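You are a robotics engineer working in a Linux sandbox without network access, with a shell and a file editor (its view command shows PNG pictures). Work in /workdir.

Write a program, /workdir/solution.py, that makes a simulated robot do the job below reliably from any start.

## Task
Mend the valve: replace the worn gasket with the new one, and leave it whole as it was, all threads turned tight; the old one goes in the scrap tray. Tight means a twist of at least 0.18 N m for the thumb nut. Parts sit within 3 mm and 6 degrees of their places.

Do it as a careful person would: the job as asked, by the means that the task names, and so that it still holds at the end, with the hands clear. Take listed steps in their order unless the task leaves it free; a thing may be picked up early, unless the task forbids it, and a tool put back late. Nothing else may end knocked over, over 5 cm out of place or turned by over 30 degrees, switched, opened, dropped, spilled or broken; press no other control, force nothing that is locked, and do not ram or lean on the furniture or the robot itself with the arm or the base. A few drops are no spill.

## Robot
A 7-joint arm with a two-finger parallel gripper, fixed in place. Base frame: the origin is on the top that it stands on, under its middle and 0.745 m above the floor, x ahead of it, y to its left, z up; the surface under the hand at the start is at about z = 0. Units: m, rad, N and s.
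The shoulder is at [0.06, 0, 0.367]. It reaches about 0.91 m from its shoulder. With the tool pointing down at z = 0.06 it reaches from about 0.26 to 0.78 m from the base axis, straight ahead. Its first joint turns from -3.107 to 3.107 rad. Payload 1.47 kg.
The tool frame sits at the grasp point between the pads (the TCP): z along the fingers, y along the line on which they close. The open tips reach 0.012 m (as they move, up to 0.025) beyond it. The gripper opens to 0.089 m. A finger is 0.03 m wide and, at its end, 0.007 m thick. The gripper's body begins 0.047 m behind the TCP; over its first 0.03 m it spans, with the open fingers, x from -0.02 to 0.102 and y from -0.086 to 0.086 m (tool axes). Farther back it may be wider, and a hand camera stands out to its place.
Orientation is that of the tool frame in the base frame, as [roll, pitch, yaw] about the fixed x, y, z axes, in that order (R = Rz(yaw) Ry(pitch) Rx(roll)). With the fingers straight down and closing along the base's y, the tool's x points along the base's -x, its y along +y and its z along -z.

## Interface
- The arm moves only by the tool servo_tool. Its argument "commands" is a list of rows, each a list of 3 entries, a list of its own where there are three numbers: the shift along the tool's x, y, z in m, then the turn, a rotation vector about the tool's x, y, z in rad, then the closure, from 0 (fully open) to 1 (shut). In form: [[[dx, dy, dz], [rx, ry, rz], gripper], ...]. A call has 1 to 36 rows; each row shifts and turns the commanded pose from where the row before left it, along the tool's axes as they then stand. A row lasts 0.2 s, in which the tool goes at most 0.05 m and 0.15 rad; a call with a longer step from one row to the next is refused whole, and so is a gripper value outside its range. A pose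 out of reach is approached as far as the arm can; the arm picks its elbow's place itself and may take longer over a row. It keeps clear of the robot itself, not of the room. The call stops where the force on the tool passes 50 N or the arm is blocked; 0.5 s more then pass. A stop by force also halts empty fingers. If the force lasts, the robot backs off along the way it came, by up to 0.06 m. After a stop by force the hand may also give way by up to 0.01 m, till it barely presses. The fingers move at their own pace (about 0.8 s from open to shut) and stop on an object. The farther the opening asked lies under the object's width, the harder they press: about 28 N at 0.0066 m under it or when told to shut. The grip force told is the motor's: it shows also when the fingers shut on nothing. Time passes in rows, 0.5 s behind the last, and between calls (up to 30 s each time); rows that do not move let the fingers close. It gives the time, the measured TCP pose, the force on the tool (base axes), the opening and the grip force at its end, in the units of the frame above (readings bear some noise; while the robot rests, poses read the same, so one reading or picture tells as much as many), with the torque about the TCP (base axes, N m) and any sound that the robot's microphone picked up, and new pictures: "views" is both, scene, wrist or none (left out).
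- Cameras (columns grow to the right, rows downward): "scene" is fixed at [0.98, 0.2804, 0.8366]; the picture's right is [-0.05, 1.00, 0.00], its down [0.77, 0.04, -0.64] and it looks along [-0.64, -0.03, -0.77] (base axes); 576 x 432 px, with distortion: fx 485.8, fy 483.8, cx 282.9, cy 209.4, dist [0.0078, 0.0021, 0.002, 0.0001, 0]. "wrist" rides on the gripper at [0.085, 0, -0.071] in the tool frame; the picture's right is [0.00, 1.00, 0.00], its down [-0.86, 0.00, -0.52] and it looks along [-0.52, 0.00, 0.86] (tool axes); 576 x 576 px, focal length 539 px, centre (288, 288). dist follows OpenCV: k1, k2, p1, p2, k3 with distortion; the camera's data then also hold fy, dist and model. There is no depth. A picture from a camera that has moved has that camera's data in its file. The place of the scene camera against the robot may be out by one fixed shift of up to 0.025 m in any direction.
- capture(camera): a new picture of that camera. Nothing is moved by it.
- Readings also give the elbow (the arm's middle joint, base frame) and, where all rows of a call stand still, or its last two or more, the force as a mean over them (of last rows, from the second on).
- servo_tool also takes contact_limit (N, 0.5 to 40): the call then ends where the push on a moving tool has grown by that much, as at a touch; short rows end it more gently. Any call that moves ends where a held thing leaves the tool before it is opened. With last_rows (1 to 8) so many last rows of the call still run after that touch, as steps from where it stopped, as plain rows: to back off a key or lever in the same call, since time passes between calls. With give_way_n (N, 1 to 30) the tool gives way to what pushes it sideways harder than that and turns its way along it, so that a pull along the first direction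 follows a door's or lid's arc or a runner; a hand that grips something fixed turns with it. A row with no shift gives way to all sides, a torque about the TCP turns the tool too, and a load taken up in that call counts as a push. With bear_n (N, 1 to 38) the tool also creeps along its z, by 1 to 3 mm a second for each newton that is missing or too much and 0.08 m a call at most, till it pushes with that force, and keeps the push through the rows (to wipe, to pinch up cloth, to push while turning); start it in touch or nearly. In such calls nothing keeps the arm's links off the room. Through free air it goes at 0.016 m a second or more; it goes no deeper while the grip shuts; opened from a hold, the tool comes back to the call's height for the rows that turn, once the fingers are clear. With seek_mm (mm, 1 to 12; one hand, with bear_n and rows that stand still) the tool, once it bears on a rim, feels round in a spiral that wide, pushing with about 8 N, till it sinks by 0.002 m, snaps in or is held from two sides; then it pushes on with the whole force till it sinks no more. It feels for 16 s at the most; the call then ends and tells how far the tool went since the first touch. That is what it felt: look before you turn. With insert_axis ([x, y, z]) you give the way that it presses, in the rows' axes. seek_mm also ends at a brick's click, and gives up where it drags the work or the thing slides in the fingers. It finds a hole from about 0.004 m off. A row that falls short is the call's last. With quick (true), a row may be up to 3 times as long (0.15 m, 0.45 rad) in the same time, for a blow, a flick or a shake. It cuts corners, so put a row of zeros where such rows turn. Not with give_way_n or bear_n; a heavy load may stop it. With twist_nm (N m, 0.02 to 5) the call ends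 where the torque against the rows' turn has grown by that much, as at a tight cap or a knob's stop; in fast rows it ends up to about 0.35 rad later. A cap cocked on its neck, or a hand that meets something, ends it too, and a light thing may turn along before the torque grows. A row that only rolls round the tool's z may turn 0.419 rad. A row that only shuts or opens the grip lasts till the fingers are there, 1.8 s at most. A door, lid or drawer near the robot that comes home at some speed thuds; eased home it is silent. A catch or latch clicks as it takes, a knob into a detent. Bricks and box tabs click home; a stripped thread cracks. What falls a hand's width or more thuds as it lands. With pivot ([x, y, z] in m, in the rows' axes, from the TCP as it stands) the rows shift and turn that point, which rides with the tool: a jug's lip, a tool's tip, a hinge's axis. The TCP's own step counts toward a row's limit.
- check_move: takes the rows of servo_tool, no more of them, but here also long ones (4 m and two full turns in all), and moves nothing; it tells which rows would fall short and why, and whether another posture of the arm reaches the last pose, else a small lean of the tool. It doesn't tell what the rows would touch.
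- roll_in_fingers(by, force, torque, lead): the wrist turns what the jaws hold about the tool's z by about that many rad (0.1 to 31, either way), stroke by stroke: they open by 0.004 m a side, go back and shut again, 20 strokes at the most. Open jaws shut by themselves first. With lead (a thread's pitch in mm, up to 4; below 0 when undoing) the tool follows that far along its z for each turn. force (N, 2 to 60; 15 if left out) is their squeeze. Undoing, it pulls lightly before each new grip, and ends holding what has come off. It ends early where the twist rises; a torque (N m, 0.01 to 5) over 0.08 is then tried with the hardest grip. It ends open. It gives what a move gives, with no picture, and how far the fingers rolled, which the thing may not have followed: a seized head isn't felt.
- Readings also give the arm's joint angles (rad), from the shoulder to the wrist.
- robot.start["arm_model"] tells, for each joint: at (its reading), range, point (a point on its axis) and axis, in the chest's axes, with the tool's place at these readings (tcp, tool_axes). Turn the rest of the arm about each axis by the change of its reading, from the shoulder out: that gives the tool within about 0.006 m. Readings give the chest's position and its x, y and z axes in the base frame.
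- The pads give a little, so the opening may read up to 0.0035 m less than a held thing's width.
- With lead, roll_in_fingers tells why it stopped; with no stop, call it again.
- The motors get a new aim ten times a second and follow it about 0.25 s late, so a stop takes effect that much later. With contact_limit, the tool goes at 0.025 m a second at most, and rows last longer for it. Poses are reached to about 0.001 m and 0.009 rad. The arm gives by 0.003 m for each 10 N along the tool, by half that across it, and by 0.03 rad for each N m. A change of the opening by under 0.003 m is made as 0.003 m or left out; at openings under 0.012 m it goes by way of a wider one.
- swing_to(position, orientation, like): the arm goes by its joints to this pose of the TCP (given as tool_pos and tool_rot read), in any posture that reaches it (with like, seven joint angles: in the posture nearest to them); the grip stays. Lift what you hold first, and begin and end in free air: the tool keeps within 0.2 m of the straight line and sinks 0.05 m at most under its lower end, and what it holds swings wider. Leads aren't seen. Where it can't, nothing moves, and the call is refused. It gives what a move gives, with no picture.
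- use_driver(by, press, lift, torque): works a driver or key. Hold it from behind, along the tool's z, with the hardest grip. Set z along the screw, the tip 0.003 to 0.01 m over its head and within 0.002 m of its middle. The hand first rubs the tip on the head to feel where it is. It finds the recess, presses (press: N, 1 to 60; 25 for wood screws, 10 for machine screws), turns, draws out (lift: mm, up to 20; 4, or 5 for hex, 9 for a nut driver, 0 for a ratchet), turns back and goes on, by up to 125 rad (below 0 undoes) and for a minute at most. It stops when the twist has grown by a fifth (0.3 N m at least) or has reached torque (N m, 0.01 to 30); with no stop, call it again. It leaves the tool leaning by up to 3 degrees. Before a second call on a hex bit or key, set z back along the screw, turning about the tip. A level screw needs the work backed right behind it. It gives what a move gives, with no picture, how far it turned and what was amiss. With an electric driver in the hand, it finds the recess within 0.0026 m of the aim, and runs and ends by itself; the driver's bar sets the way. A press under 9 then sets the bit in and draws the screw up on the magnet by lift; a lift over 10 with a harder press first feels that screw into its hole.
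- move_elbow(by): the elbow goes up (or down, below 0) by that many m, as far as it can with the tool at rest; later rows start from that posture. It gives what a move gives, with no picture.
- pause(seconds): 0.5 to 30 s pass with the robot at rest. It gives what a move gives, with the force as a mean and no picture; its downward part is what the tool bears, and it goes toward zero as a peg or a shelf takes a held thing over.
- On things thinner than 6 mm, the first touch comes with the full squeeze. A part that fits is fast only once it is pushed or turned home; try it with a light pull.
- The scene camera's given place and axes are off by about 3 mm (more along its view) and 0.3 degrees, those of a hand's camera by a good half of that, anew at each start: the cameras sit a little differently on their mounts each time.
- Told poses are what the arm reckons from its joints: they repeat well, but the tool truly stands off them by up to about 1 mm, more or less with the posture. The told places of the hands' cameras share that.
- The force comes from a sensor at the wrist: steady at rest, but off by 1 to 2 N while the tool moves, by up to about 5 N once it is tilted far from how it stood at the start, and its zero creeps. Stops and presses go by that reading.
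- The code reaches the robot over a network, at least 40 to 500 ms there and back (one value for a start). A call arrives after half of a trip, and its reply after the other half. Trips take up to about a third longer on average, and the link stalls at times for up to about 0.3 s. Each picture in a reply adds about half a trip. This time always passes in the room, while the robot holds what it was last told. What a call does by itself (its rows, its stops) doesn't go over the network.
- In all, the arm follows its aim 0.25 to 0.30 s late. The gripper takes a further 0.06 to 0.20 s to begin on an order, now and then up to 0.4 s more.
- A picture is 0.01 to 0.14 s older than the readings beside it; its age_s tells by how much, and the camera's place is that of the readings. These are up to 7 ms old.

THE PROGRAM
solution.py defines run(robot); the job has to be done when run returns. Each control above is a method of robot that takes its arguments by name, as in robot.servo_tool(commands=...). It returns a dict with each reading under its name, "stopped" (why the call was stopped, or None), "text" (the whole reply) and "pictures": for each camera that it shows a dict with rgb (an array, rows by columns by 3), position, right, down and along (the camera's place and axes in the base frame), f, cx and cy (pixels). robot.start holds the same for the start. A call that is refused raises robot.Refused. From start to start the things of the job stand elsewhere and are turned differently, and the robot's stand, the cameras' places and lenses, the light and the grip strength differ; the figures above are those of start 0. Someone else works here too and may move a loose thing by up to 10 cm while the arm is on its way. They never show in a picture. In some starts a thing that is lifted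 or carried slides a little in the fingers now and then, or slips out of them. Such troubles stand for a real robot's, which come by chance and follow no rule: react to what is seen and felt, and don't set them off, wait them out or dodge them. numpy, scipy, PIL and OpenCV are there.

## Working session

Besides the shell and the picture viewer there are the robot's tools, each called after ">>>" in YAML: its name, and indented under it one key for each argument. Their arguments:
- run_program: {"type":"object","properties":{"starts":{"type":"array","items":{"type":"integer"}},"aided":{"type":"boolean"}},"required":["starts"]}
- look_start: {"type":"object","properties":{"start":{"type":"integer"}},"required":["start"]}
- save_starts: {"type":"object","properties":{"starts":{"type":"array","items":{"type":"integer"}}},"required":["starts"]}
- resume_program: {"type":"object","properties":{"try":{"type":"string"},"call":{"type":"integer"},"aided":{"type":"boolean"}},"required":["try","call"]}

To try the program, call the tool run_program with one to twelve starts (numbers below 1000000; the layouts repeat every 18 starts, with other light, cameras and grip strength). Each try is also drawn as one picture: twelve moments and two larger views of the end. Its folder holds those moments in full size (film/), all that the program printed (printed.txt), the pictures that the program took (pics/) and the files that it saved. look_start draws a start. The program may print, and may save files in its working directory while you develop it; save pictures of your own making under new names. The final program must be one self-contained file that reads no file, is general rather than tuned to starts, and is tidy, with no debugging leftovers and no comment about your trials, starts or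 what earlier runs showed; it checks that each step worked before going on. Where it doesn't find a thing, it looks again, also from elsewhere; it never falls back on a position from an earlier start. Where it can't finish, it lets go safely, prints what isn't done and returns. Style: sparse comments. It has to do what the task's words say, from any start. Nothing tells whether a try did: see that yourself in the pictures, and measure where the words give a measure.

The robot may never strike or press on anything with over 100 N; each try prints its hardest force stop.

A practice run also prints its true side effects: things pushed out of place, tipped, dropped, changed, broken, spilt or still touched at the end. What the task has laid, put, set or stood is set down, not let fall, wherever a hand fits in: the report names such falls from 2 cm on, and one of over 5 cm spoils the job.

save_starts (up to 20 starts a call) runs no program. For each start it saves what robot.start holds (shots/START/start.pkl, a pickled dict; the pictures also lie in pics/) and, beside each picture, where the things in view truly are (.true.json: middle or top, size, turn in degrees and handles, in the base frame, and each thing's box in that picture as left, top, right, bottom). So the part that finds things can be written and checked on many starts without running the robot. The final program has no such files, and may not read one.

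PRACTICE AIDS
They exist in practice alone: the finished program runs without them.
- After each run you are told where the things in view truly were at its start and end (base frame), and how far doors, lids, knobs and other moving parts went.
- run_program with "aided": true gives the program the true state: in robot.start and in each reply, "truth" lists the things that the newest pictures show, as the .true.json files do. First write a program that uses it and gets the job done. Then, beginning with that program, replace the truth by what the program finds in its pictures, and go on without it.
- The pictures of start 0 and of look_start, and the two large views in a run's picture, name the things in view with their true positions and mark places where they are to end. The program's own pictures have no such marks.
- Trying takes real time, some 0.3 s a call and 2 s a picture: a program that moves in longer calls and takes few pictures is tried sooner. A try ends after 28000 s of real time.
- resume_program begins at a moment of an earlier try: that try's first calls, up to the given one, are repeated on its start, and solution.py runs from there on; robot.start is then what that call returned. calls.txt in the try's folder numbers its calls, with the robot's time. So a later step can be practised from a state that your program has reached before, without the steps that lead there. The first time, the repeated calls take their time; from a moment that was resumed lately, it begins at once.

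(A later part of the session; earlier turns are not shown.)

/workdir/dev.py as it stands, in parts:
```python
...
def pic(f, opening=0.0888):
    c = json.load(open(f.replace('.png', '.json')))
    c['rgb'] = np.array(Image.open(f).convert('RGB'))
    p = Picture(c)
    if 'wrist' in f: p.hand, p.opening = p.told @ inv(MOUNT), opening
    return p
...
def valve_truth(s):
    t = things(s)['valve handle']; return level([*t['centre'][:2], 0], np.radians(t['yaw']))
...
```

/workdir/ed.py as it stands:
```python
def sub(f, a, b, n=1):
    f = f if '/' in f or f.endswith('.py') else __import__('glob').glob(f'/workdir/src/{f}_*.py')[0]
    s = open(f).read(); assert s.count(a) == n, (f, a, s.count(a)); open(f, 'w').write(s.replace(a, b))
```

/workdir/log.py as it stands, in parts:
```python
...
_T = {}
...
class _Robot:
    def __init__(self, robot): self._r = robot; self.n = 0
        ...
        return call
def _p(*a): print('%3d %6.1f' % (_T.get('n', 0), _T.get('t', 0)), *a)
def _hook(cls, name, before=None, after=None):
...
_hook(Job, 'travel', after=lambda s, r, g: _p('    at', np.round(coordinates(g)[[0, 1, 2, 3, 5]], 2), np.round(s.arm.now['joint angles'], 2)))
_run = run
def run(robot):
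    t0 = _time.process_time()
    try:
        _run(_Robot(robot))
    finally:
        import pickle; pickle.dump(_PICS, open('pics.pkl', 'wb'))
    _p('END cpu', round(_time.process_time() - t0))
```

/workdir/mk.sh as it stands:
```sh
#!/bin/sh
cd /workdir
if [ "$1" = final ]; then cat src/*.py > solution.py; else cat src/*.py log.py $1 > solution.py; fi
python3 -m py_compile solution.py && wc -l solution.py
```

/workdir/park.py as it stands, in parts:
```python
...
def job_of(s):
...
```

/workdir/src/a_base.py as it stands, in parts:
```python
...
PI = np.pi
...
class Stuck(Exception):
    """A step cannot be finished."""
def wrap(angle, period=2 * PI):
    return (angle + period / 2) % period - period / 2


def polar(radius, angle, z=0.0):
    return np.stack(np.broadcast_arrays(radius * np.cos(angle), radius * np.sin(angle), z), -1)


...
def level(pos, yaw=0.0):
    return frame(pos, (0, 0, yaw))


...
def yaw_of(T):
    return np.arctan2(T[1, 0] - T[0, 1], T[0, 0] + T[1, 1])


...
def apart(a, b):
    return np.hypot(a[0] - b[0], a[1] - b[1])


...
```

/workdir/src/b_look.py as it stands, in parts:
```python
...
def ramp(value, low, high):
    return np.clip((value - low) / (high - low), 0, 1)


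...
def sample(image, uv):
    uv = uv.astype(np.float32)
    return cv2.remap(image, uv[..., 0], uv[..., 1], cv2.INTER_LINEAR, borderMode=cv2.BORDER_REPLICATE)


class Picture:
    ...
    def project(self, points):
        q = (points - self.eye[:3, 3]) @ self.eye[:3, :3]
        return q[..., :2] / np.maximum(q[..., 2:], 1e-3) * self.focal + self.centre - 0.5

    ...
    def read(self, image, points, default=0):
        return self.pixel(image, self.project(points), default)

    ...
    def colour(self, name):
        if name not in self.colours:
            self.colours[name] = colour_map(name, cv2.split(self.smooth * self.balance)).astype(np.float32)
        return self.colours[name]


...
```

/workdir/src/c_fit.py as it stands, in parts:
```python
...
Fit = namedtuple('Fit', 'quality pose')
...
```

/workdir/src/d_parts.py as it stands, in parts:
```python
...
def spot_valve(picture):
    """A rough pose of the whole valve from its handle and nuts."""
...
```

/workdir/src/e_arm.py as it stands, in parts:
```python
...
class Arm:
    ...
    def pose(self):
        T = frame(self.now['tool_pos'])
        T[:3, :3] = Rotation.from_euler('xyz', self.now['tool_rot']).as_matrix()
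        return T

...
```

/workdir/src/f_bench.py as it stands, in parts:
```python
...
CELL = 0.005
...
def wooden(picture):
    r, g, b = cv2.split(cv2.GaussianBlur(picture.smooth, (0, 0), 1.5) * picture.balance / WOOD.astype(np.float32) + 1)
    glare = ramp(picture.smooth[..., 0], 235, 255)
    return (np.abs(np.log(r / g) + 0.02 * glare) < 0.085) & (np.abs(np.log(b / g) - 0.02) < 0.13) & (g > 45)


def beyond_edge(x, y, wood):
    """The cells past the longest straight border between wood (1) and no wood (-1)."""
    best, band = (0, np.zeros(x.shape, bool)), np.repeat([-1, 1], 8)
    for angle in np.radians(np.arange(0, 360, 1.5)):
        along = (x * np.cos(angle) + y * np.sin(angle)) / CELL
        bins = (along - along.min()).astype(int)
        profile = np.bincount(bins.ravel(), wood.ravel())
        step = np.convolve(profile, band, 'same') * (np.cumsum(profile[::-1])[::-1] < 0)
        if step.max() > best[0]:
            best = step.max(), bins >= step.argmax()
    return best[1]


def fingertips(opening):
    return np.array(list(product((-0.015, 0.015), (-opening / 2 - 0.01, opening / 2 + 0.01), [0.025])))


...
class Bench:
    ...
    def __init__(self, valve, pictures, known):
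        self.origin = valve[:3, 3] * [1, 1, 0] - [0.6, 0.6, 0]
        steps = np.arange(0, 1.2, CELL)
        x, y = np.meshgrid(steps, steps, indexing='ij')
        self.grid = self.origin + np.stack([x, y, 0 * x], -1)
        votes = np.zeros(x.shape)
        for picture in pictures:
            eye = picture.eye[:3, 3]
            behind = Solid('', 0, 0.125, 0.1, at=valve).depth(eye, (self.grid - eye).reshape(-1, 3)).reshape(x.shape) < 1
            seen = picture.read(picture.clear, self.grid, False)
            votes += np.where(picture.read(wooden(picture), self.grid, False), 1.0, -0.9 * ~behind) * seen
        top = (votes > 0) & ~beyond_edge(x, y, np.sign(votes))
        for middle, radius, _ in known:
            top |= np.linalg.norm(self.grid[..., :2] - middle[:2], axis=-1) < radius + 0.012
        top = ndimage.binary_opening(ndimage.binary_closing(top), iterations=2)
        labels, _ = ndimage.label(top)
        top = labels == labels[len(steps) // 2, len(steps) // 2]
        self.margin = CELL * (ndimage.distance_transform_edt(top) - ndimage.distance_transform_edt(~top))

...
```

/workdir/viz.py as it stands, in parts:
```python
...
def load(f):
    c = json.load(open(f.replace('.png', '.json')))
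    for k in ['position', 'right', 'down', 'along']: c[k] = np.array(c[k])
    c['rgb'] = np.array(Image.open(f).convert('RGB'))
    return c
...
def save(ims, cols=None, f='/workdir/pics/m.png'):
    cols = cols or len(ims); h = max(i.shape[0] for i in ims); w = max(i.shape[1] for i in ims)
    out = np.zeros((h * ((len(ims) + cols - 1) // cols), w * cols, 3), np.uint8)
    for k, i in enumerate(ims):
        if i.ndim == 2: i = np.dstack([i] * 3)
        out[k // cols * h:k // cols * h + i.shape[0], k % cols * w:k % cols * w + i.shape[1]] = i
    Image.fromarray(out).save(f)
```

View /workdir/pics/m1.png

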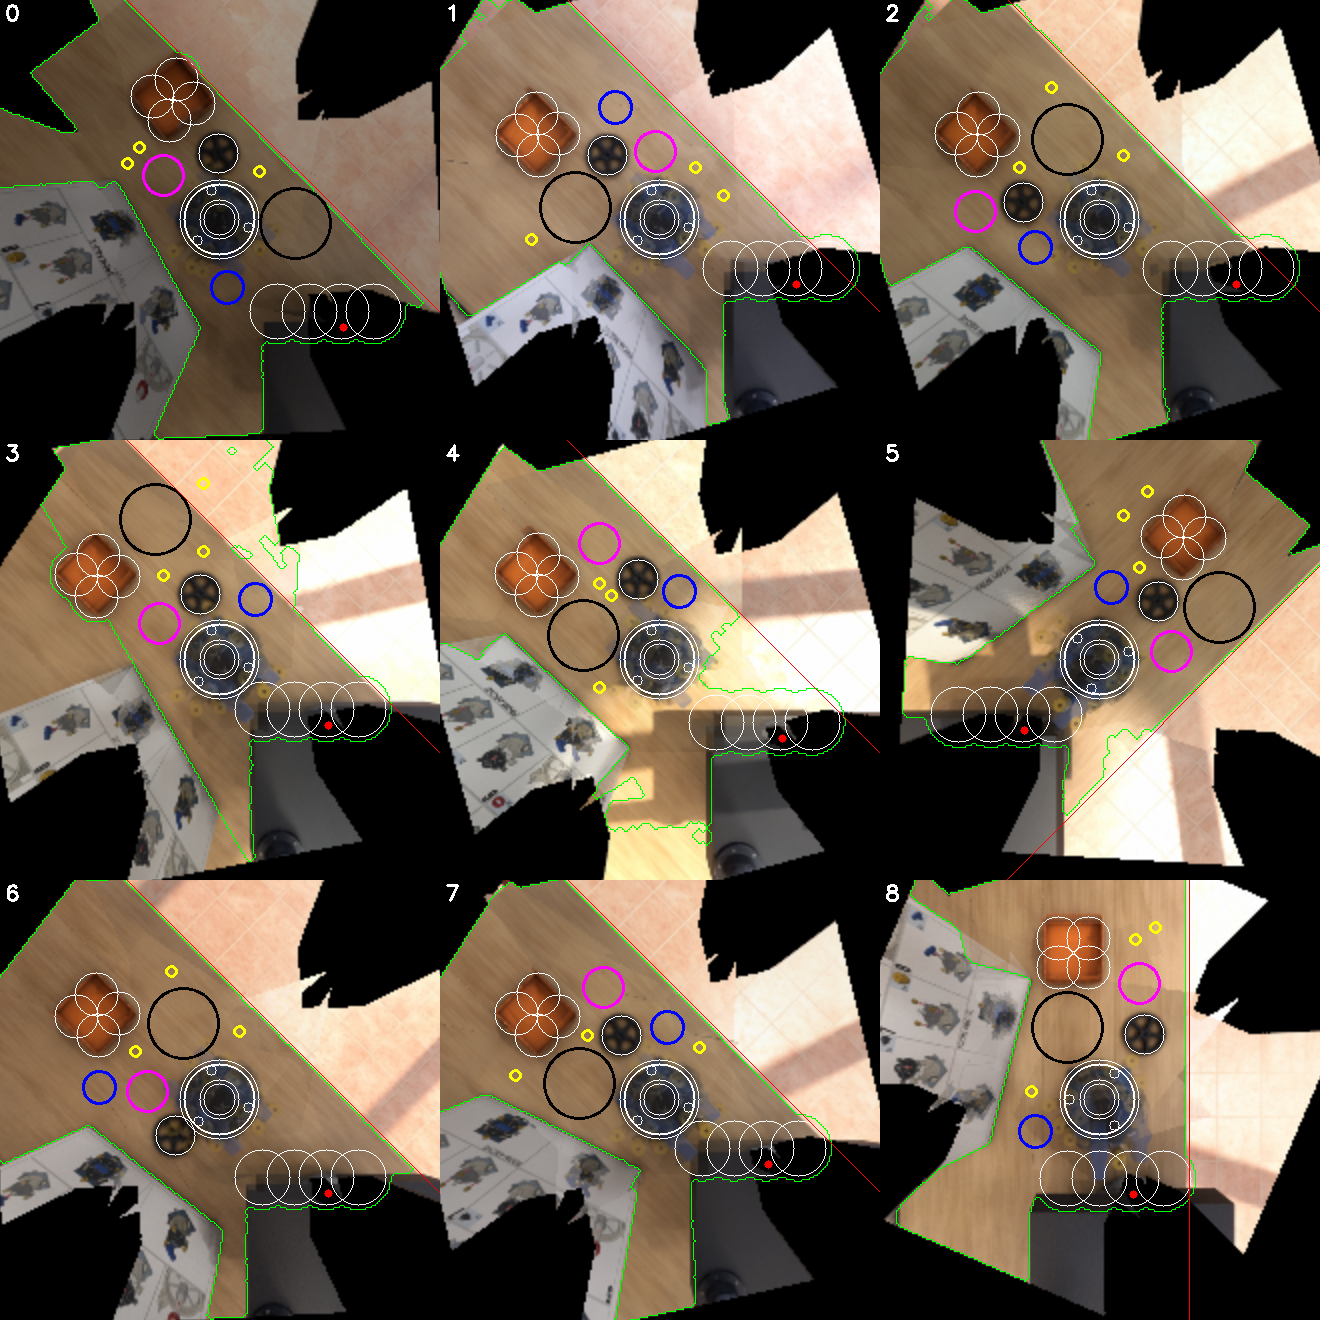

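View /workdir/pics/m.png

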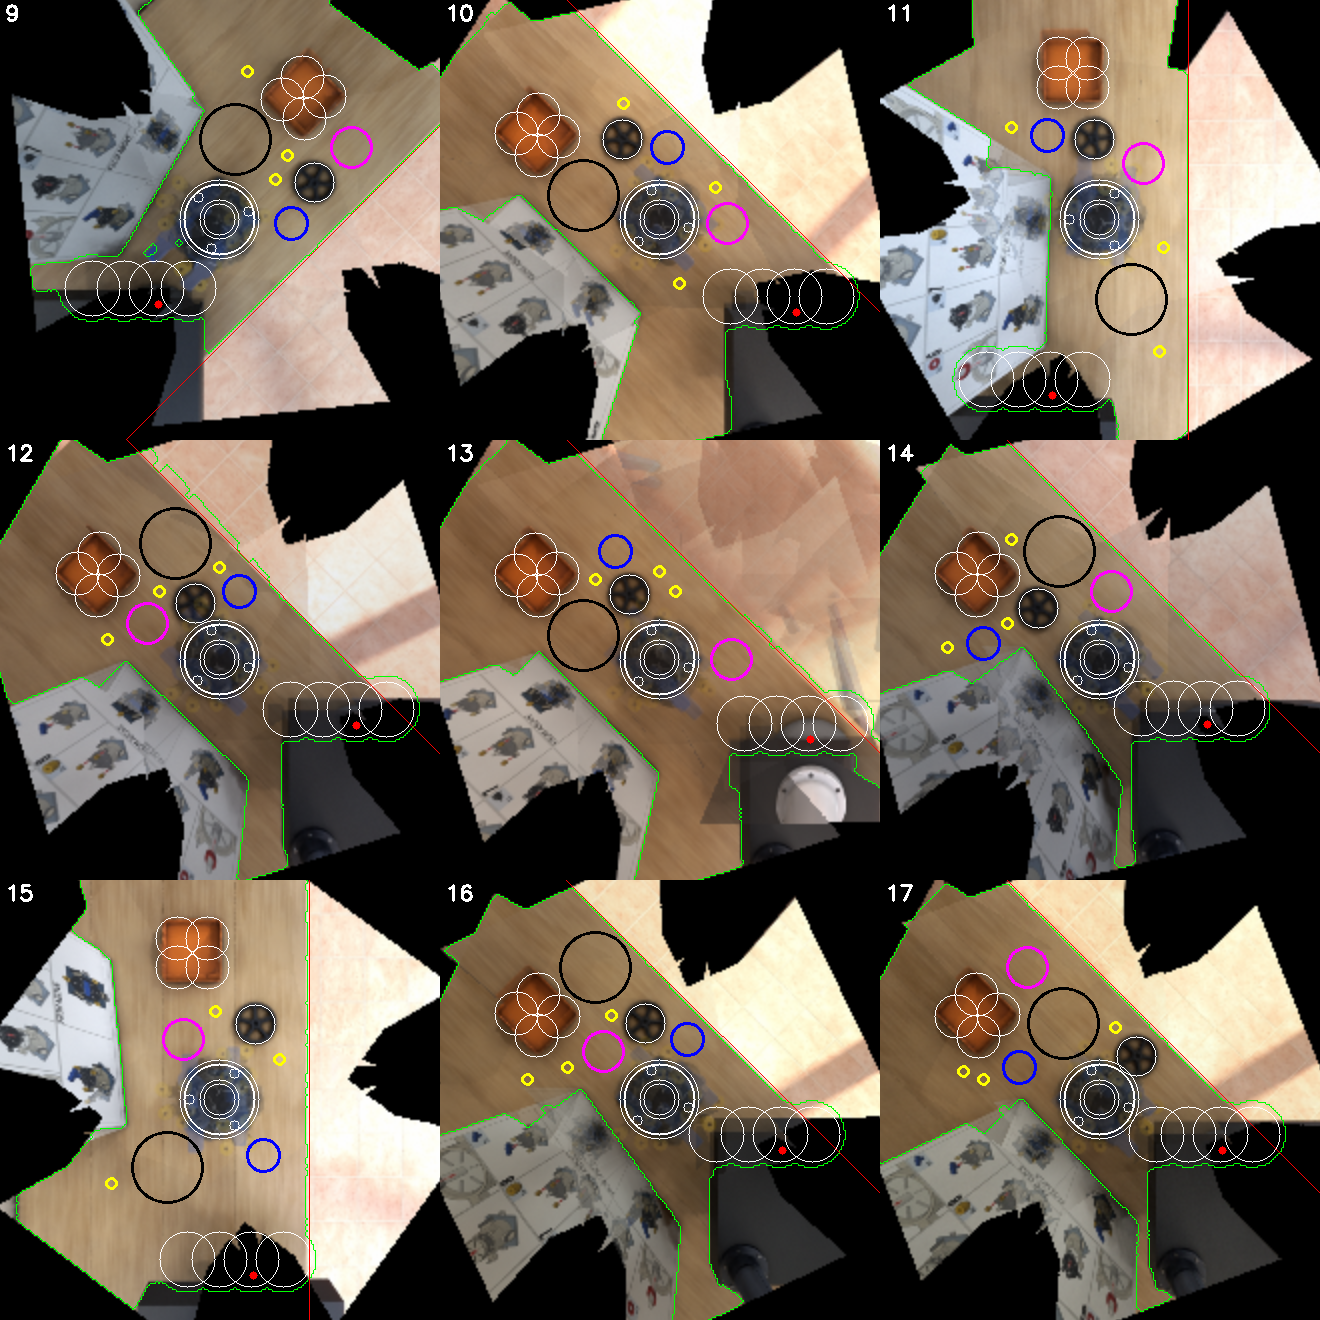

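```bash
cd /workdir && cat > /tmp/e.py <<'EOF'
__name__ = 'x'
exec(open('/workdir/park.py').read())
ims = []
for s in range(18):
    j, ps = job_of(s)
    ps = ps[-6:]
    origin = j.valve[:3, 3] * [1, 1, 0] - [0.6, 0.6, 0]
    steps = np.arange(0, 1.2, CELL); x, y = np.meshgrid(steps, steps, indexing='ij')
    grid = origin + np.stack([x, y, 0 * x], -1)
    borders = np.zeros(x.shape, bool); votes = np.zeros(x.shape)
    for p in ps:
        seen = p.read(p.clear, grid, False); wood = p.read(wooden(p), grid, False)
        plan = sample(p.smooth, p.project(grid)).astype(np.uint8)
        borders |= (cv2.Canny(plan, 20, 40) > 0) & ndimage.binary_erosion(seen, iterations=2) & ndimage.binary_dilation(wood & seen, iterations=2)
    L = cv2.HoughLinesWithAccumulator(borders.astype(np.uint8), 1.5, PI / 720, 10).reshape(-1, 3)
    rho, th, v = L[0]
    V = valve_truth(s)
    def off(rho, th): return (120 * np.cos(th) + 120 * np.sin(th) - rho) * CELL
    other = next(l for l in L if abs(wrap(l[1] - th, PI)) > 0.1 or abs(abs(off(*l[:2])) - abs(off(rho, th))) > 0.03)
    print(s, v, other[2], round(off(rho, th), 3), round(np.degrees(wrap(PI / 2 - th - PI / 2 - yaw_of(V), PI)), 1))
    ims.append(borders.astype(np.uint8)[::-1, ::-1] * 255)
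save(ims, 6)
EOF
python3 /tmp/e.py 2>&1 || PYTHONPATH=/workdir python3 /tmp/e.py
```

```text
0 286.0 139.0 -0.217 -0.5
1 233.0 179.0 -0.221 0.2
2 208.0 165.0 -0.217 -0.5
3 252.0 166.0 -0.221 0.2
4 175.0 172.0 0.217 2.5
5 214.0 199.0 -0.141 -0.0
6 265.0 177.0 -0.218 -0.0
7 221.0 190.0 -0.217 -0.5
8 198.0 169.0 -0.142 0.0
9 257.0 182.0 0.219 -0.2
10 235.0 167.0 -0.221 0.2
11 191.0 188.0 -0.04 0.5
12 241.0 161.0 -0.221 0.2
13 218.0 172.0 -0.221 0.2
14 211.0 154.0 -0.217 -0.5
15 235.0 193.0 -0.142 0.0
16 206.0 171.0 -0.217 -0.5
17 212.0 177.0 -0.218 -0.0
```

View /workdir/pics/m.png

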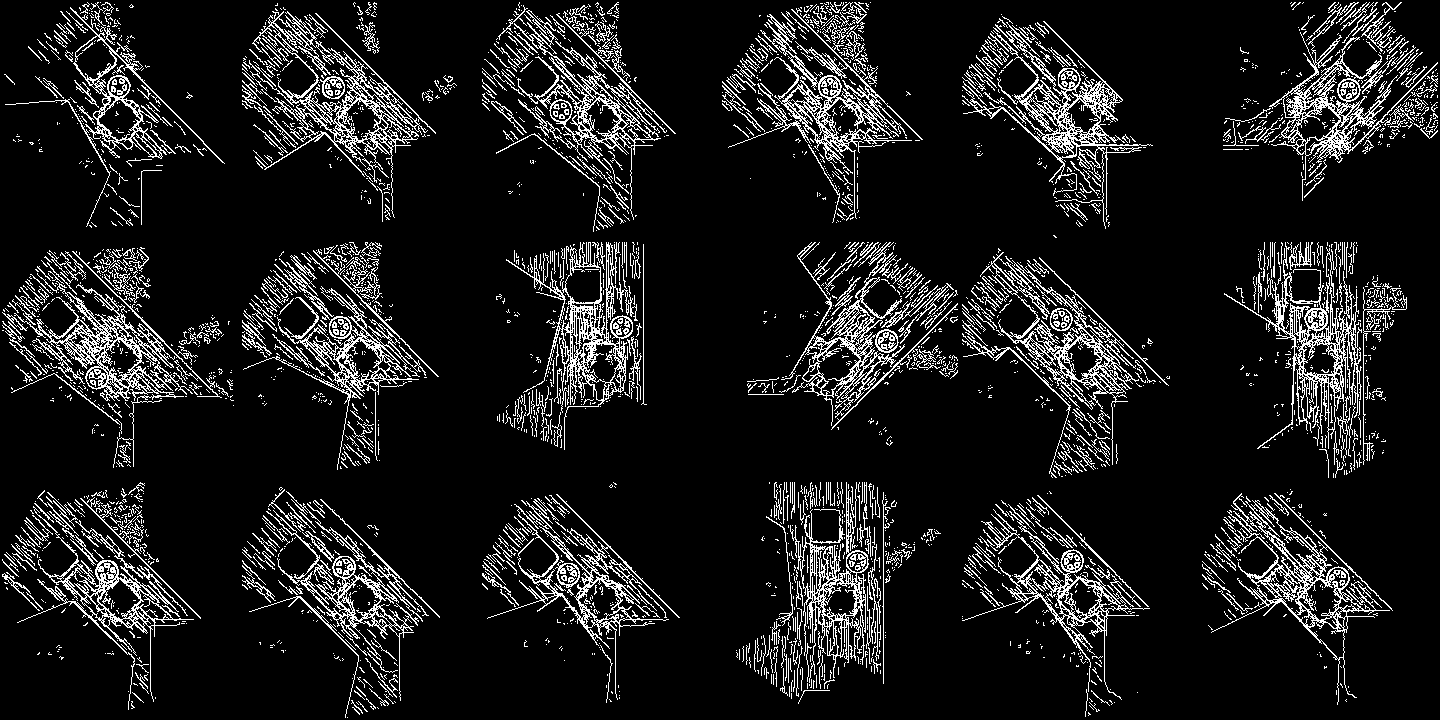

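```bash
cd /workdir && cat > /tmp/e.py <<'EOF'
__name__ = 'x'
exec(open('/workdir/park.py').read())
ims = []
for s in range(18):
    j, ps = job_of(s)
    ps = ps[-6:]
    origin = j.valve[:3, 3] * [1, 1, 0] - [0.6, 0.6, 0]
    steps = np.arange(0, 1.2, CELL); x, y = np.meshgrid(steps, steps, indexing='ij')
    grid = origin + np.stack([x, y, 0 * x], -1)
    slope = np.zeros(x.shape, complex); count = np.zeros(x.shape)
    for p in ps:
        seen = ndimage.binary_erosion(p.read(p.clear, grid, False), iterations=3)
        plan = np.log(sample(p.smooth, p.project(grid))[..., 2] + 10)
        g = ndimage.gaussian_filter(plan, 1, (1, 0)) + 1j * ndimage.gaussian_filter(plan, 1, (0, 1))
        slope += seen * ramp(abs(g), 0.02, 0.05) * np.exp(2j * np.angle(g)); count += seen
    slope /= np.maximum(count, 1)
    res = []
    for angle in np.radians(np.arange(0, 180, 0.5)):
        along = ((x - 0.6) * np.cos(angle) + (y - 0.6) * np.sin(angle)) / CELL
        w = abs(slope) * (abs(wrap(np.angle(slope) - 2 * angle)) < 0.4)
        prof = ndimage.uniform_filter1d(np.bincount(np.rint(along + 200).astype(int).ravel(), w.ravel(), 400), 3)
        res.append(prof)
    res = np.array(res)
    a, b = np.unravel_index(res.argmax(), res.shape); v = res.max()
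    r2 = res.copy(); r2[max(a - 10, 0):a + 10, max(b - 10, 0):b + 10] = 0
    if a < 10 or a > 350: r2[:, 390 - b:410 - b][[*range(10), *range(350, 360)]] = 0
    V = valve_truth(s)
    print(s, round(v), round(r2.max()), round((b - 200) * CELL, 3), round(np.degrees(wrap(np.radians(a / 2) - PI / 2 - yaw_of(V), PI)), 1))
    ims.append((abs(slope) * 255).astype(np.uint8)[::-1, ::-1])
save(ims, 6)
EOF
PYTHONPATH=/workdir python3 /tmp/e.py
```

```text
Traceback (most recent call last):
  File "/tmp/e.py", line 2, in <module>
    exec(open('/workdir/park.py').read())
    ~~~~^^^^^^^^^^^^^^^^^^^^^^^^^^^^^^^^^
  File "<string>", line 1, in <module>
  File "<string>", line 2, in <module>
ModuleNotFoundError: No module named 'cv2'
```

View /workdir/pics/m.png

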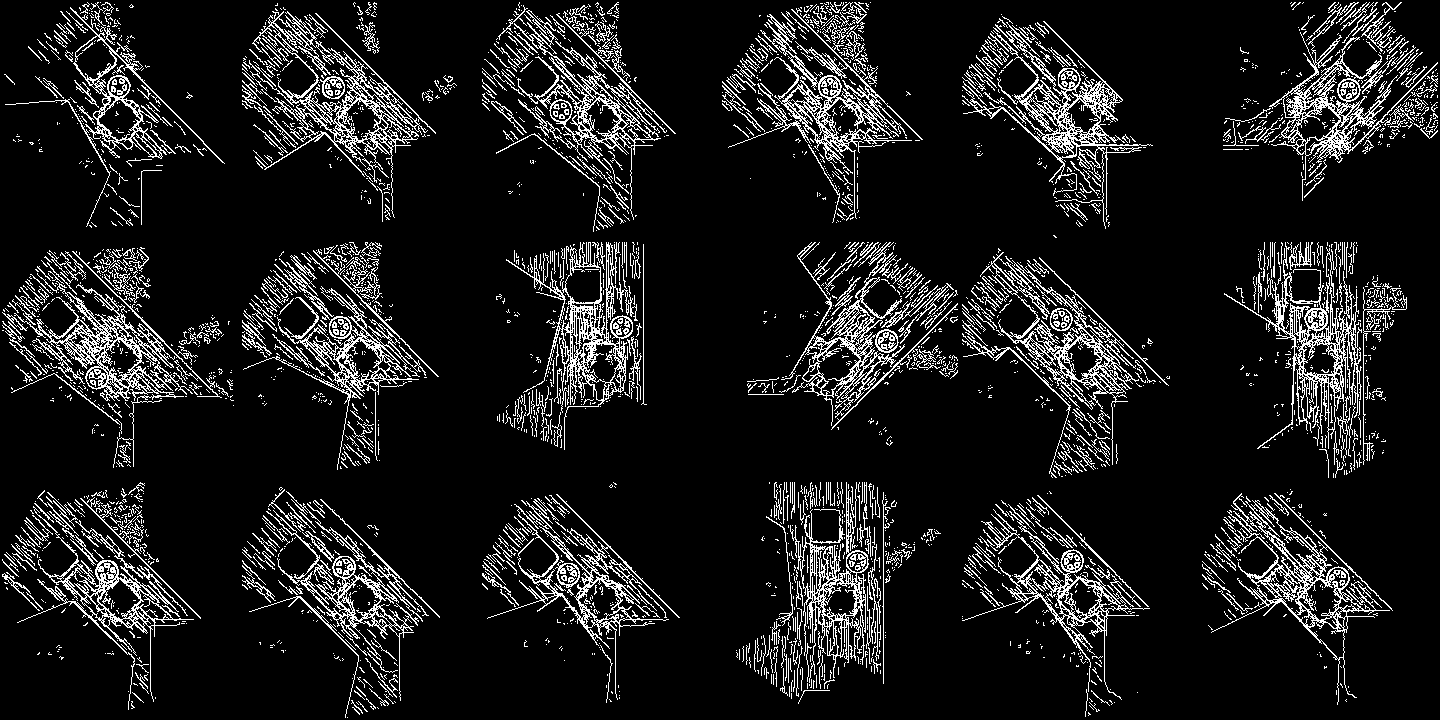

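```bash
cd /workdir && python3 /tmp/e.py
```

```text
0 196 81 -0.22 -0.5
1 145 96 -0.22 0.0
2 153 83 -0.215 -0.5
3 165 97 -0.22 0.0
4 98 81 -0.22 0.5
5 147 72 -0.22 0.5
6 179 78 -0.22 0.5
7 159 76 -0.215 -0.5
8 147 86 -0.22 0.0
9 156 69 -0.22 0.5
10 168 94 -0.22 0.5
11 162 81 -0.22 0.0
12 159 98 -0.22 -0.5
13 141 90 -0.22 0.5
14 145 62 -0.22 -0.5
15 175 87 -0.22 0.0
16 149 63 -0.22 0.5
17 154 83 -0.22 0.5
```

```bash
cd /workdir && python3 - <<'EOF'
from ed import sub
s = open('src/f_bench.py').read()
a, b = s.index('def beyond_edge'), s.index('def fingertips')
s = s[:a] + '''def past_edge(pictures, grid):
    """The cells that lie, seen from the grid's middle, behind the longest straight edge."""
    slope, count = np.zeros(grid.shape[:2], complex), np.zeros(grid.shape[:2])
    for picture in pictures:
        seen = ndimage.binary_erosion(picture.read(picture.clear, grid, False), iterations=3)
        shade = np.log(sample(picture.smooth, picture.project(grid))[..., 2] + 10)
        rise = ndimage.gaussian_filter(shade, 1, (1, 0)) + 1j * ndimage.gaussian_filter(shade, 1, (0, 1))
        slope += seen * ramp(abs(rise), 0.02, 0.05) * np.exp(2j * np.angle(rise))
        count += seen
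    offsets, longest, past = (grid - grid.mean((0, 1))) / CELL, 0, count < 0
    for angle in np.radians(np.arange(0, 360, 0.75)):
        steps = np.maximum(offsets @ polar(1, angle), 0).astype(int)
        votes = abs(slope) / np.maximum(count, 1) * (abs(wrap(np.angle(slope) - 2 * angle)) < 0.4) * (steps > 20)
        lengths = ndimage.uniform_filter1d(np.bincount(steps.ravel(), votes.ravel()), 3)
        if lengths.max() > longest:
            longest, past = lengths.max(), steps >= lengths.argmax()
    return past


''' + s[b:]
open('src/f_bench.py', 'w').write(s)
sub('f', "(votes > 0) & ~beyond_edge(x, y, np.sign(votes))", "votes > 0")
sub('f', "top = ndimage.binary_opening(ndimage.binary_closing(top), iterations=2)", "top = ndimage.binary_opening(ndimage.binary_closing(top) & ~past_edge(pictures, self.grid), iterations=2)")
EOF
python3 park.py 0 3 4 5 6 9 11 12 13; ls shots
```

```text
0 6 2.2s valve [0.85 0.41] [[-0.13, 0.11], [0.01, -0.16], [-0.05, -0.15], [0.18, -0.08], [0.19, 0.04], [-0.13, -0.11]]
3 6 2.1s valve [1.03 0.32] [[0.22, 0.15], [0.07, -0.16], [0.3, 0.21], [0.27, 0.27], [0.3, -0.12], [0.17, 0.04]]
4 6 2.1s valve [1.   0.36] [[0.08, -0.16], [0.24, -0.03], [0.06, 0.16], [0.2, -0.03], [0.18, 0.09], [0.31, -0.1]]
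5 6 2.1s valve [-0.81  0.26] [[0.25, -0.11], [0.15, 0.09], [0.22, 0.11], [0.35, -0.08], [0.37, 0.27], [0.13, -0.11]]
6 6 2.2s valve [0.86 0.36] [[0.23, 0.19], [0.23, 0.06], [0.31, -0.14], [0.09, -0.15], [0.2, -0.07], [0.14, 0.11]]
9 6 2.1s valve [-0.62  0.26] [[0.12, -0.13], [0.17, -0.03], [0.31, 0.21], [0.23, -0.01], [0.17, 0.11], [0.36, -0.11]]
11 6 1.9s valve [-0.26  0.46] [[0.21, 0.13], [-0.33, -0.15], [-0.09, -0.15], [0.23, 0.22], [-0.2, -0.08], [0.14, -0.11]]
12 6 2.0s valve [1.12 0.38] [[0.09, -0.16], [0.23, 0.16], [0.23, -0.01], [0.16, -0.15], [0.29, -0.12], [0.19, 0.06]]
13 17 2.6s valve [1.09 0.43] [[0.27, -0.11], [0.09, -0.15], [0.25, -0.03], [0.15, -0.16], [0.18, 0.09], [-0.13, -0.11]]
0
1
10
11
12
13
14
15
16
17
2
3
4
5
6
7
8
9
```

>>> save_starts:
  starts: [100,101,102,103,104,105,106,107,108,109,110,111,112,113,114,115,116,117,118,119]

```text
shots/100: start.pkl, pics/000_scene.true.json, pics/000_wrist.true.json
shots/101: start.pkl, pics/000_scene.true.json, pics/000_wrist.true.json
shots/102: start.pkl, pics/000_scene.true.json, pics/000_wrist.true.json
shots/103: start.pkl, pics/000_scene.true.json, pics/000_wrist.true.json
shots/104: start.pkl, pics/000_scene.true.json, pics/000_wrist.true.json
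shots/105: start.pkl, pics/000_scene.true.json, pics/000_wrist.true.json
shots/106: start.pkl, pics/000_scene.true.json, pics/000_wrist.true.json
shots/107: start.pkl, pics/000_scene.true.json, pics/000_wrist.true.json
shots/108: start.pkl, pics/000_scene.true.json, pics/000_wrist.true.json
shots/109: start.pkl, pics/000_scene.true.json, pics/000_wrist.true.json
shots/110: start.pkl, pics/000_scene.true.json, pics/000_wrist.true.json
shots/111: start.pkl, pics/000_scene.true.json, pics/000_wrist.true.json
shots/112: start.pkl, pics/000_scene.true.json, pics/000_wrist.true.json
shots/113: start.pkl, pics/000_scene.true.json, pics/000_wrist.true.json
shots/114: start.pkl, pics/000_scene.true.json, pics/000_wrist.true.json
shots/115: start.pkl, pics/000_scene.true.json, pics/000_wrist.true.json
shots/116: start.pkl, pics/000_scene.true.json, pics/000_wrist.true.json
shots/117: start.pkl, pics/000_scene.true.json, pics/000_wrist.true.json
shots/118: start.pkl, pics/000_scene.true.json, pics/000_wrist.true.json
shots/119: start.pkl, pics/000_scene.true.json, pics/000_wrist.true.json
```

```bash
cd /workdir && cat > /tmp/e.py <<'EOF'
exec(open('/workdir/dev.py').read())
ims = []
for s in [*range(18), *range(100, 120)]:
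    p = pic(f'/workdir/shots/{s}/pics/000_scene.png')
    T = {t['name']: t for t in json.load(open(f'/workdir/shots/{s}/pics/000_scene.true.json'))['things']}
    f = spot_valve(p)
    V = valve_truth(s)
    h = T.get('valve handle', {}).get('centre')
    print(s, round(f.quality, 2), f.pose is not None and (round(apart(f.pose[:3, 3], V[:3, 3]) * 1000), round(np.degrees(wrap(yaw_of(f.pose) - yaw_of(V))))), h and round(apart(h, V[:3,3])*1000))
    if f.quality < 0.55:
        u, v = np.rint(p.project(V[:3, 3] + [0, 0, 0.1])).astype(int)
        sl = np.s_[max(v - 60, 0):v + 60, max(u - 60, 0):u + 60]
        ims += [cv2.resize(a[sl], None, fx=2, fy=2) for a in (p.rgb, (p.colour('yellow') * 127).astype(np.uint8), (p.colour('blue') * 127).astype(np.uint8))]
save(ims, 6)
EOF
python3 /tmp/e.py
```

```text
0 0.8 (20, -1) 0
1 0.71 (32, -1) 0
2 0.83 (20, 3) 0
3 0.73 (32, -1) 0
4 0.51 (27, -1) 0
5 0.87 (25, 1) 0
6 0.65 (17, -1) 0
7 0.92 (10, 3) 0
8 0.54 (10, 0) 0
9 0.74 (16, -3) 0
10 0.37 (17, -1) 0
11 0.92 (32, -4) 0
12 0.82 (20, -1) 0
13 0.1 (18, 3) 0
14 0.94 (23, -1) 0
15 0.86 (16, 0) 0
16 0.56 (19, -1) 0
17 0.57 (13, -1) 0
100 0.61 (19, -1) 0
101 0.72 (17, 0) 0
102 0.89 (21, 3) 0
103 0.92 (20, -1) 0
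104 0.77 (33, -1) 0
105 0.93 (16, 4) 0
106 0.67 (12, 3) 0
107 0.94 (26, -1) 0
108 0.6 (19, -1) 0
109 0.92 (19, -5) 0
110 0.86 (23, -1) 0
111 0.74 (16, -1) 0
112 0.11 (25, -1) 0
113 0.82 (14, -3) 0
114 0.9 (25, 3) 1
115 0.81 (16, -1) 0
116 0.89 (15, -4) 0
117 0.88 (16, 1) 0
118 0.92 (19, -1) 0
119 0.72 (22, 0) 0
```

View /workdir/pics/m.png

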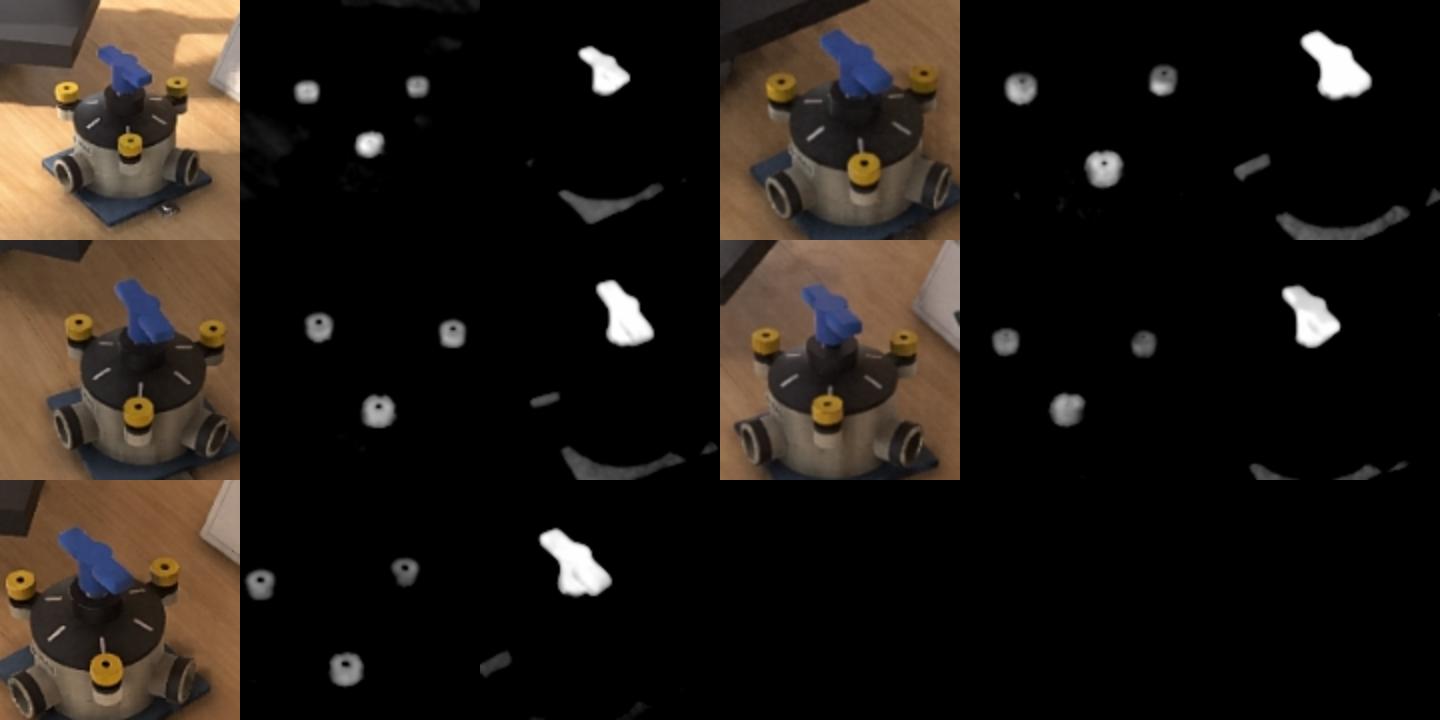

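```bash
cd /workdir && python3 - <<'EOF'
from ed import sub
sub('d', """    blue, yellow = ramp(picture.colour('blue'), 1.25, 2), cv2.GaussianBlur(ramp(picture.colour('yellow'), 0.9, 1.6), (0, 0), 2)
""", """    blue = ramp(picture.colour('blue'), 1.1, 1.7)
    yellow = cv2.GaussianBlur(ramp(picture.colour('yellow'), 0.45, 1.15), (0, 0), 2)
""")
EOF
python3 /tmp/e.py | awk '{printf "%s ", $0; printf "| "}'; cat > /tmp/e2.py <<'EOF'
__name__ = 'x'
exec(open('/workdir/park.py').read())
for s in range(18):
    j, ps = job_of(s)
    V = valve_truth(s)
    out = []
    for p in ps[-6:-2]:
        f = spot_valve(p)
        out.append((round(float(f.quality), 2), f.pose is not None and (round(apart(f.pose[:3, 3], V[:3, 3]) * 1000), round(np.degrees(wrap(yaw_of(f.pose) - yaw_of(V)))))))
    print(s, out)
EOF
python3 /tmp/e2.py
```

```text
0 0.88 (23, -1) 0 | 1 0.88 (32, -1) 0 | 2 0.95 (24, 7) 0 | 3 0.9 (33, -1) 0 | 4 0.85 (31, -1) 0 | 5 0.91 (16, -3) 0 | 6 0.9 (15, -1) 0 | 7 0.96 (13, 7) 0 | 8 0.85 (13, 0) 0 | 9 0.9 (14, 1) 0 | 10 0.84 (20, -1) 0 | 11 0.94 (31, -4) 0 | 12 0.89 (19, -1) 0 | 13 0.59 (13, -1) 0 | 14 0.96 (23, -5) 0 | 15 0.9 (16, 0) 0 | 16 0.88 (22, -1) 0 | 17 0.88 (9, -5) 0 | 100 0.86 (17, -1) 0 | 101 0.9 (15, 0) 0 | 102 0.93 (23, -1) 0 | 103 0.94 (23, -1) 0 | 104 0.9 (30, -5) 0 | 105 0.94 (10, 4) 0 | 106 0.85 (12, -1) 0 | 107 0.95 (28, -1) 0 | 108 0.82 (26, -5) 0 | 109 0.97 (19, -5) 0 | 110 0.9 (23, -1) 0 | 111 0.92 (22, 3) 0 | 112 0.59 (23, -1) 0 | 113 0.95 (14, -3) 0 | 114 0.95 (22, 3) 1 | 115 0.96 (15, -1) 0 | 116 0.93 (15, -4) 0 | 117 0.92 (17, 1) 0 | 118 0.93 (17, -5) 0 | 119 0.88 (21, 0) 0 | 0 [(0.9, (7, -1)), (0.9, (8, -1)), (1.0, (7, -1)), (1.0, (7, -1))]
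1 [(1.0, (4, -5)), (0.9, (8, -1)), (1.0, (6, -1)), (1.0, (2, 7))]
2 [(1.0, (7, -1)), (0.9, (9, -1)), (1.0, (6, -1)), (1.0, (2, 7))]
3 [(1.0, (10, -1)), (0.9, (2, 7)), (1.0, (8, -1)), (1.0, (1, 7))]
4 [(0.9, (10, -1)), (0.85, (3, -5)), (1.0, (5, -1)), (1.0, (9, -1))]
5 [(0.61, (9, 1)), (0.97, (8, 1)), (1.0, (9, 1)), (0.67, (8, 1))]
6 [(0.98, (10, -1)), (0.9, (2, 7)), (1.0, (8, -1)), (1.0, (8, -1))]
7 [(1.0, (7, -1)), (0.9, (8, -1)), (1.0, (6, -1)), (1.0, (3, 7))]
8 [(0.8, (10, 0)), (0.67, (4, 0)), (1.0, (4, 0)), (0.67, (8, 0))]
9 [(0.58, (10, 1)), (0.9, (3, 5)), (1.0, (8, 1)), (0.67, (6, -3))]
10 [(0.9, (8, -1)), (0.89, (12, -1)), (1.0, (0, -5)), (1.0, (10, -1))]
11 [(0.9, (10, 0)), (1.0, (11, 0)), (1.0, (7, 0)), (1.0, (6, 0))]
12 [(1.0, (10, -1)), (0.9, (11, -1)), (1.0, (8, -1)), (1.0, (10, -1))]
13 [(1.0, (11, -1)), (0.9, (2, -5)), (1.0, (8, -1)), (1.0, (1, -5))]
14 [(0.9, (9, -1)), (0.88, (5, 7)), (1.0, (8, -1)), (1.0, (1, 7))]
15 [(1.0, (10, 0)), (0.9, (9, 0)), (1.0, (7, 0)), (1.0, (5, 0))]
16 [(1.0, (10, -1)), (1.0, (3, -5)), (1.0, (7, -1)), (1.0, (8, -1))]
17 [(1.0, (2, -5)), (0.9, (10, -1)), (1.0, (1, 7)), (1.0, (2, 7))]Traceback (most recent call last):
  File "/tmp/e.py", line 14, in <module>
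    save(ims, 6)
    ~~~~^^^^^^^^
  File "/workdir/viz.py", line 26, in save
    cols = cols or len(ims); h = max(i.shape[0] for i in ims); w = max(i.shape[1] for i in ims)
                                 ~~~^^^^^^^^^^^^^^^^^^^^^^^^^
ValueError: max() iterable argument is empty
```

```bash
cd /workdir && python3 - <<'EOF'
from ed import sub
sub('d', """        k = score.argmax()
        if score[k] > best.quality:
            best = Fit(score[k], level(middle[k], yaw[k]))
""", """        if score.max() > best.quality:
            turn = wrap(yaw - yaw[score.argmax()])
            near = (score > 0.9 * score.max()) & (abs(turn) < 0.3)
            best = Fit(score.max(), level(middle[near].mean(0), yaw[score.argmax()] + turn[near].mean()))
""")
EOF
python3 /tmp/e2.py | awk '{printf "%s ", $0; printf "| "}'
```

```text
0 [(0.9, (3, -1)), (0.9, (4, 2)), (1.0, (2, 0)), (1.0, (1, 0))] | 1 [(1.0, (4, -2)), (0.9, (4, 3)), (1.0, (2, 0)), (1.0, (3, 1))] | 2 [(1.0, (2, -1)), (0.9, (3, 1)), (1.0, (2, 0)), (1.0, (4, 1))] | 3 [(1.0, (6, -3)), (0.9, (4, 3)), (1.0, (2, 0)), (1.0, (1, 1))] | 4 [(0.9, (4, -1)), (0.85, (5, -2)), (1.0, (1, 0)), (1.0, (2, 0))] | 5 [(0.61, (4, 1)), (0.97, (4, 2)), (1.0, (2, 0)), (0.67, (4, 0))] | 6 [(0.98, (3, -2)), (0.9, (4, 2)), (1.0, (2, 0)), (1.0, (1, 0))] | 7 [(1.0, (2, -2)), (0.9, (2, 3)), (1.0, (2, 0)), (1.0, (4, 0))] | 8 [(0.8, (5, 3)), (0.67, (3, -2)), (1.0, (2, -1)), (0.67, (2, 0))] | 9 [(0.58, (4, 2)), (0.9, (4, 2)), (1.0, (2, 0)), (0.67, (2, -1))] | 10 [(0.9, (3, -1)), (0.89, (7, 1)), (1.0, (2, 0)), (1.0, (3, 0))] | 11 [(0.9, (7, -3)), (1.0, (10, 1)), (1.0, (1, 0)), (1.0, (2, 0))] | 12 [(1.0, (5, -1)), (0.9, (2, 1)), (1.0, (1, 0)), (1.0, (1, 0))] | 13 [(1.0, (5, -1)), (0.9, (2, 1)), (1.0, (1, 0)), (1.0, (1, 1))] | 14 [(0.9, (3, 0)), (0.88, (7,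 3)), (1.0, (1, -1)), (1.0, (2, 0))] | 15 [(1.0, (3, -2)), (0.9, (2, 1)), (1.0, (1, 0)), (1.0, (2, 0))] | 16 [(1.0, (10, -1)), (1.0, (3, -4)), (1.0, (2, -1)), (1.0, (1, 0))] | 17 [(1.0, (5, -2)), (0.9, (4, 3)), (1.0, (2, 0)), (1.0, (3, 1))] | 
```

```bash
cd /workdir && python3 - <<'EOF'
from ed import sub
sub('log.py', "def _p(*a): print('%3d %6.1f' % (_T.get('n', 0), _T.get('t', 0)), *a)", """_LOG = []
def _p(*a): _LOG.append(' '.join(map(str, ('%3d %6.1f' % (_T.get('n', 0), _T.get('t', 0)), *a))))""")
sub('log.py', """        import pickle; pickle.dump(_PICS, open('pics.pkl', 'wb'))
    _p('END cpu', round(_time.process_time() - t0))""", """        import pickle; pickle.dump(_PICS, open('pics.pkl', 'wb'))
        _p('END cpu', round(_time.process_time() - t0))
        open('log.txt', 'w').write('\\n'.join(_LOG) + '\\n')
    print(_LOG[-1], {k: n for k in ('FIND', 'UNTWIST', 'put False', 'out of reach', 'DROP') if (n := sum(k in l for l in _LOG))})""")
sub('log.py', "_run = run\n", """_ex = Stuck.__init__
def _exi(self, *a): _p('RAISE', type(self).__name__.upper(), *a); Exception.__init__(self, *a)
Stuck.__init__ = _exi
_run = run
""")
EOF
./mk.sh
```

```text
1245 solution.py
```

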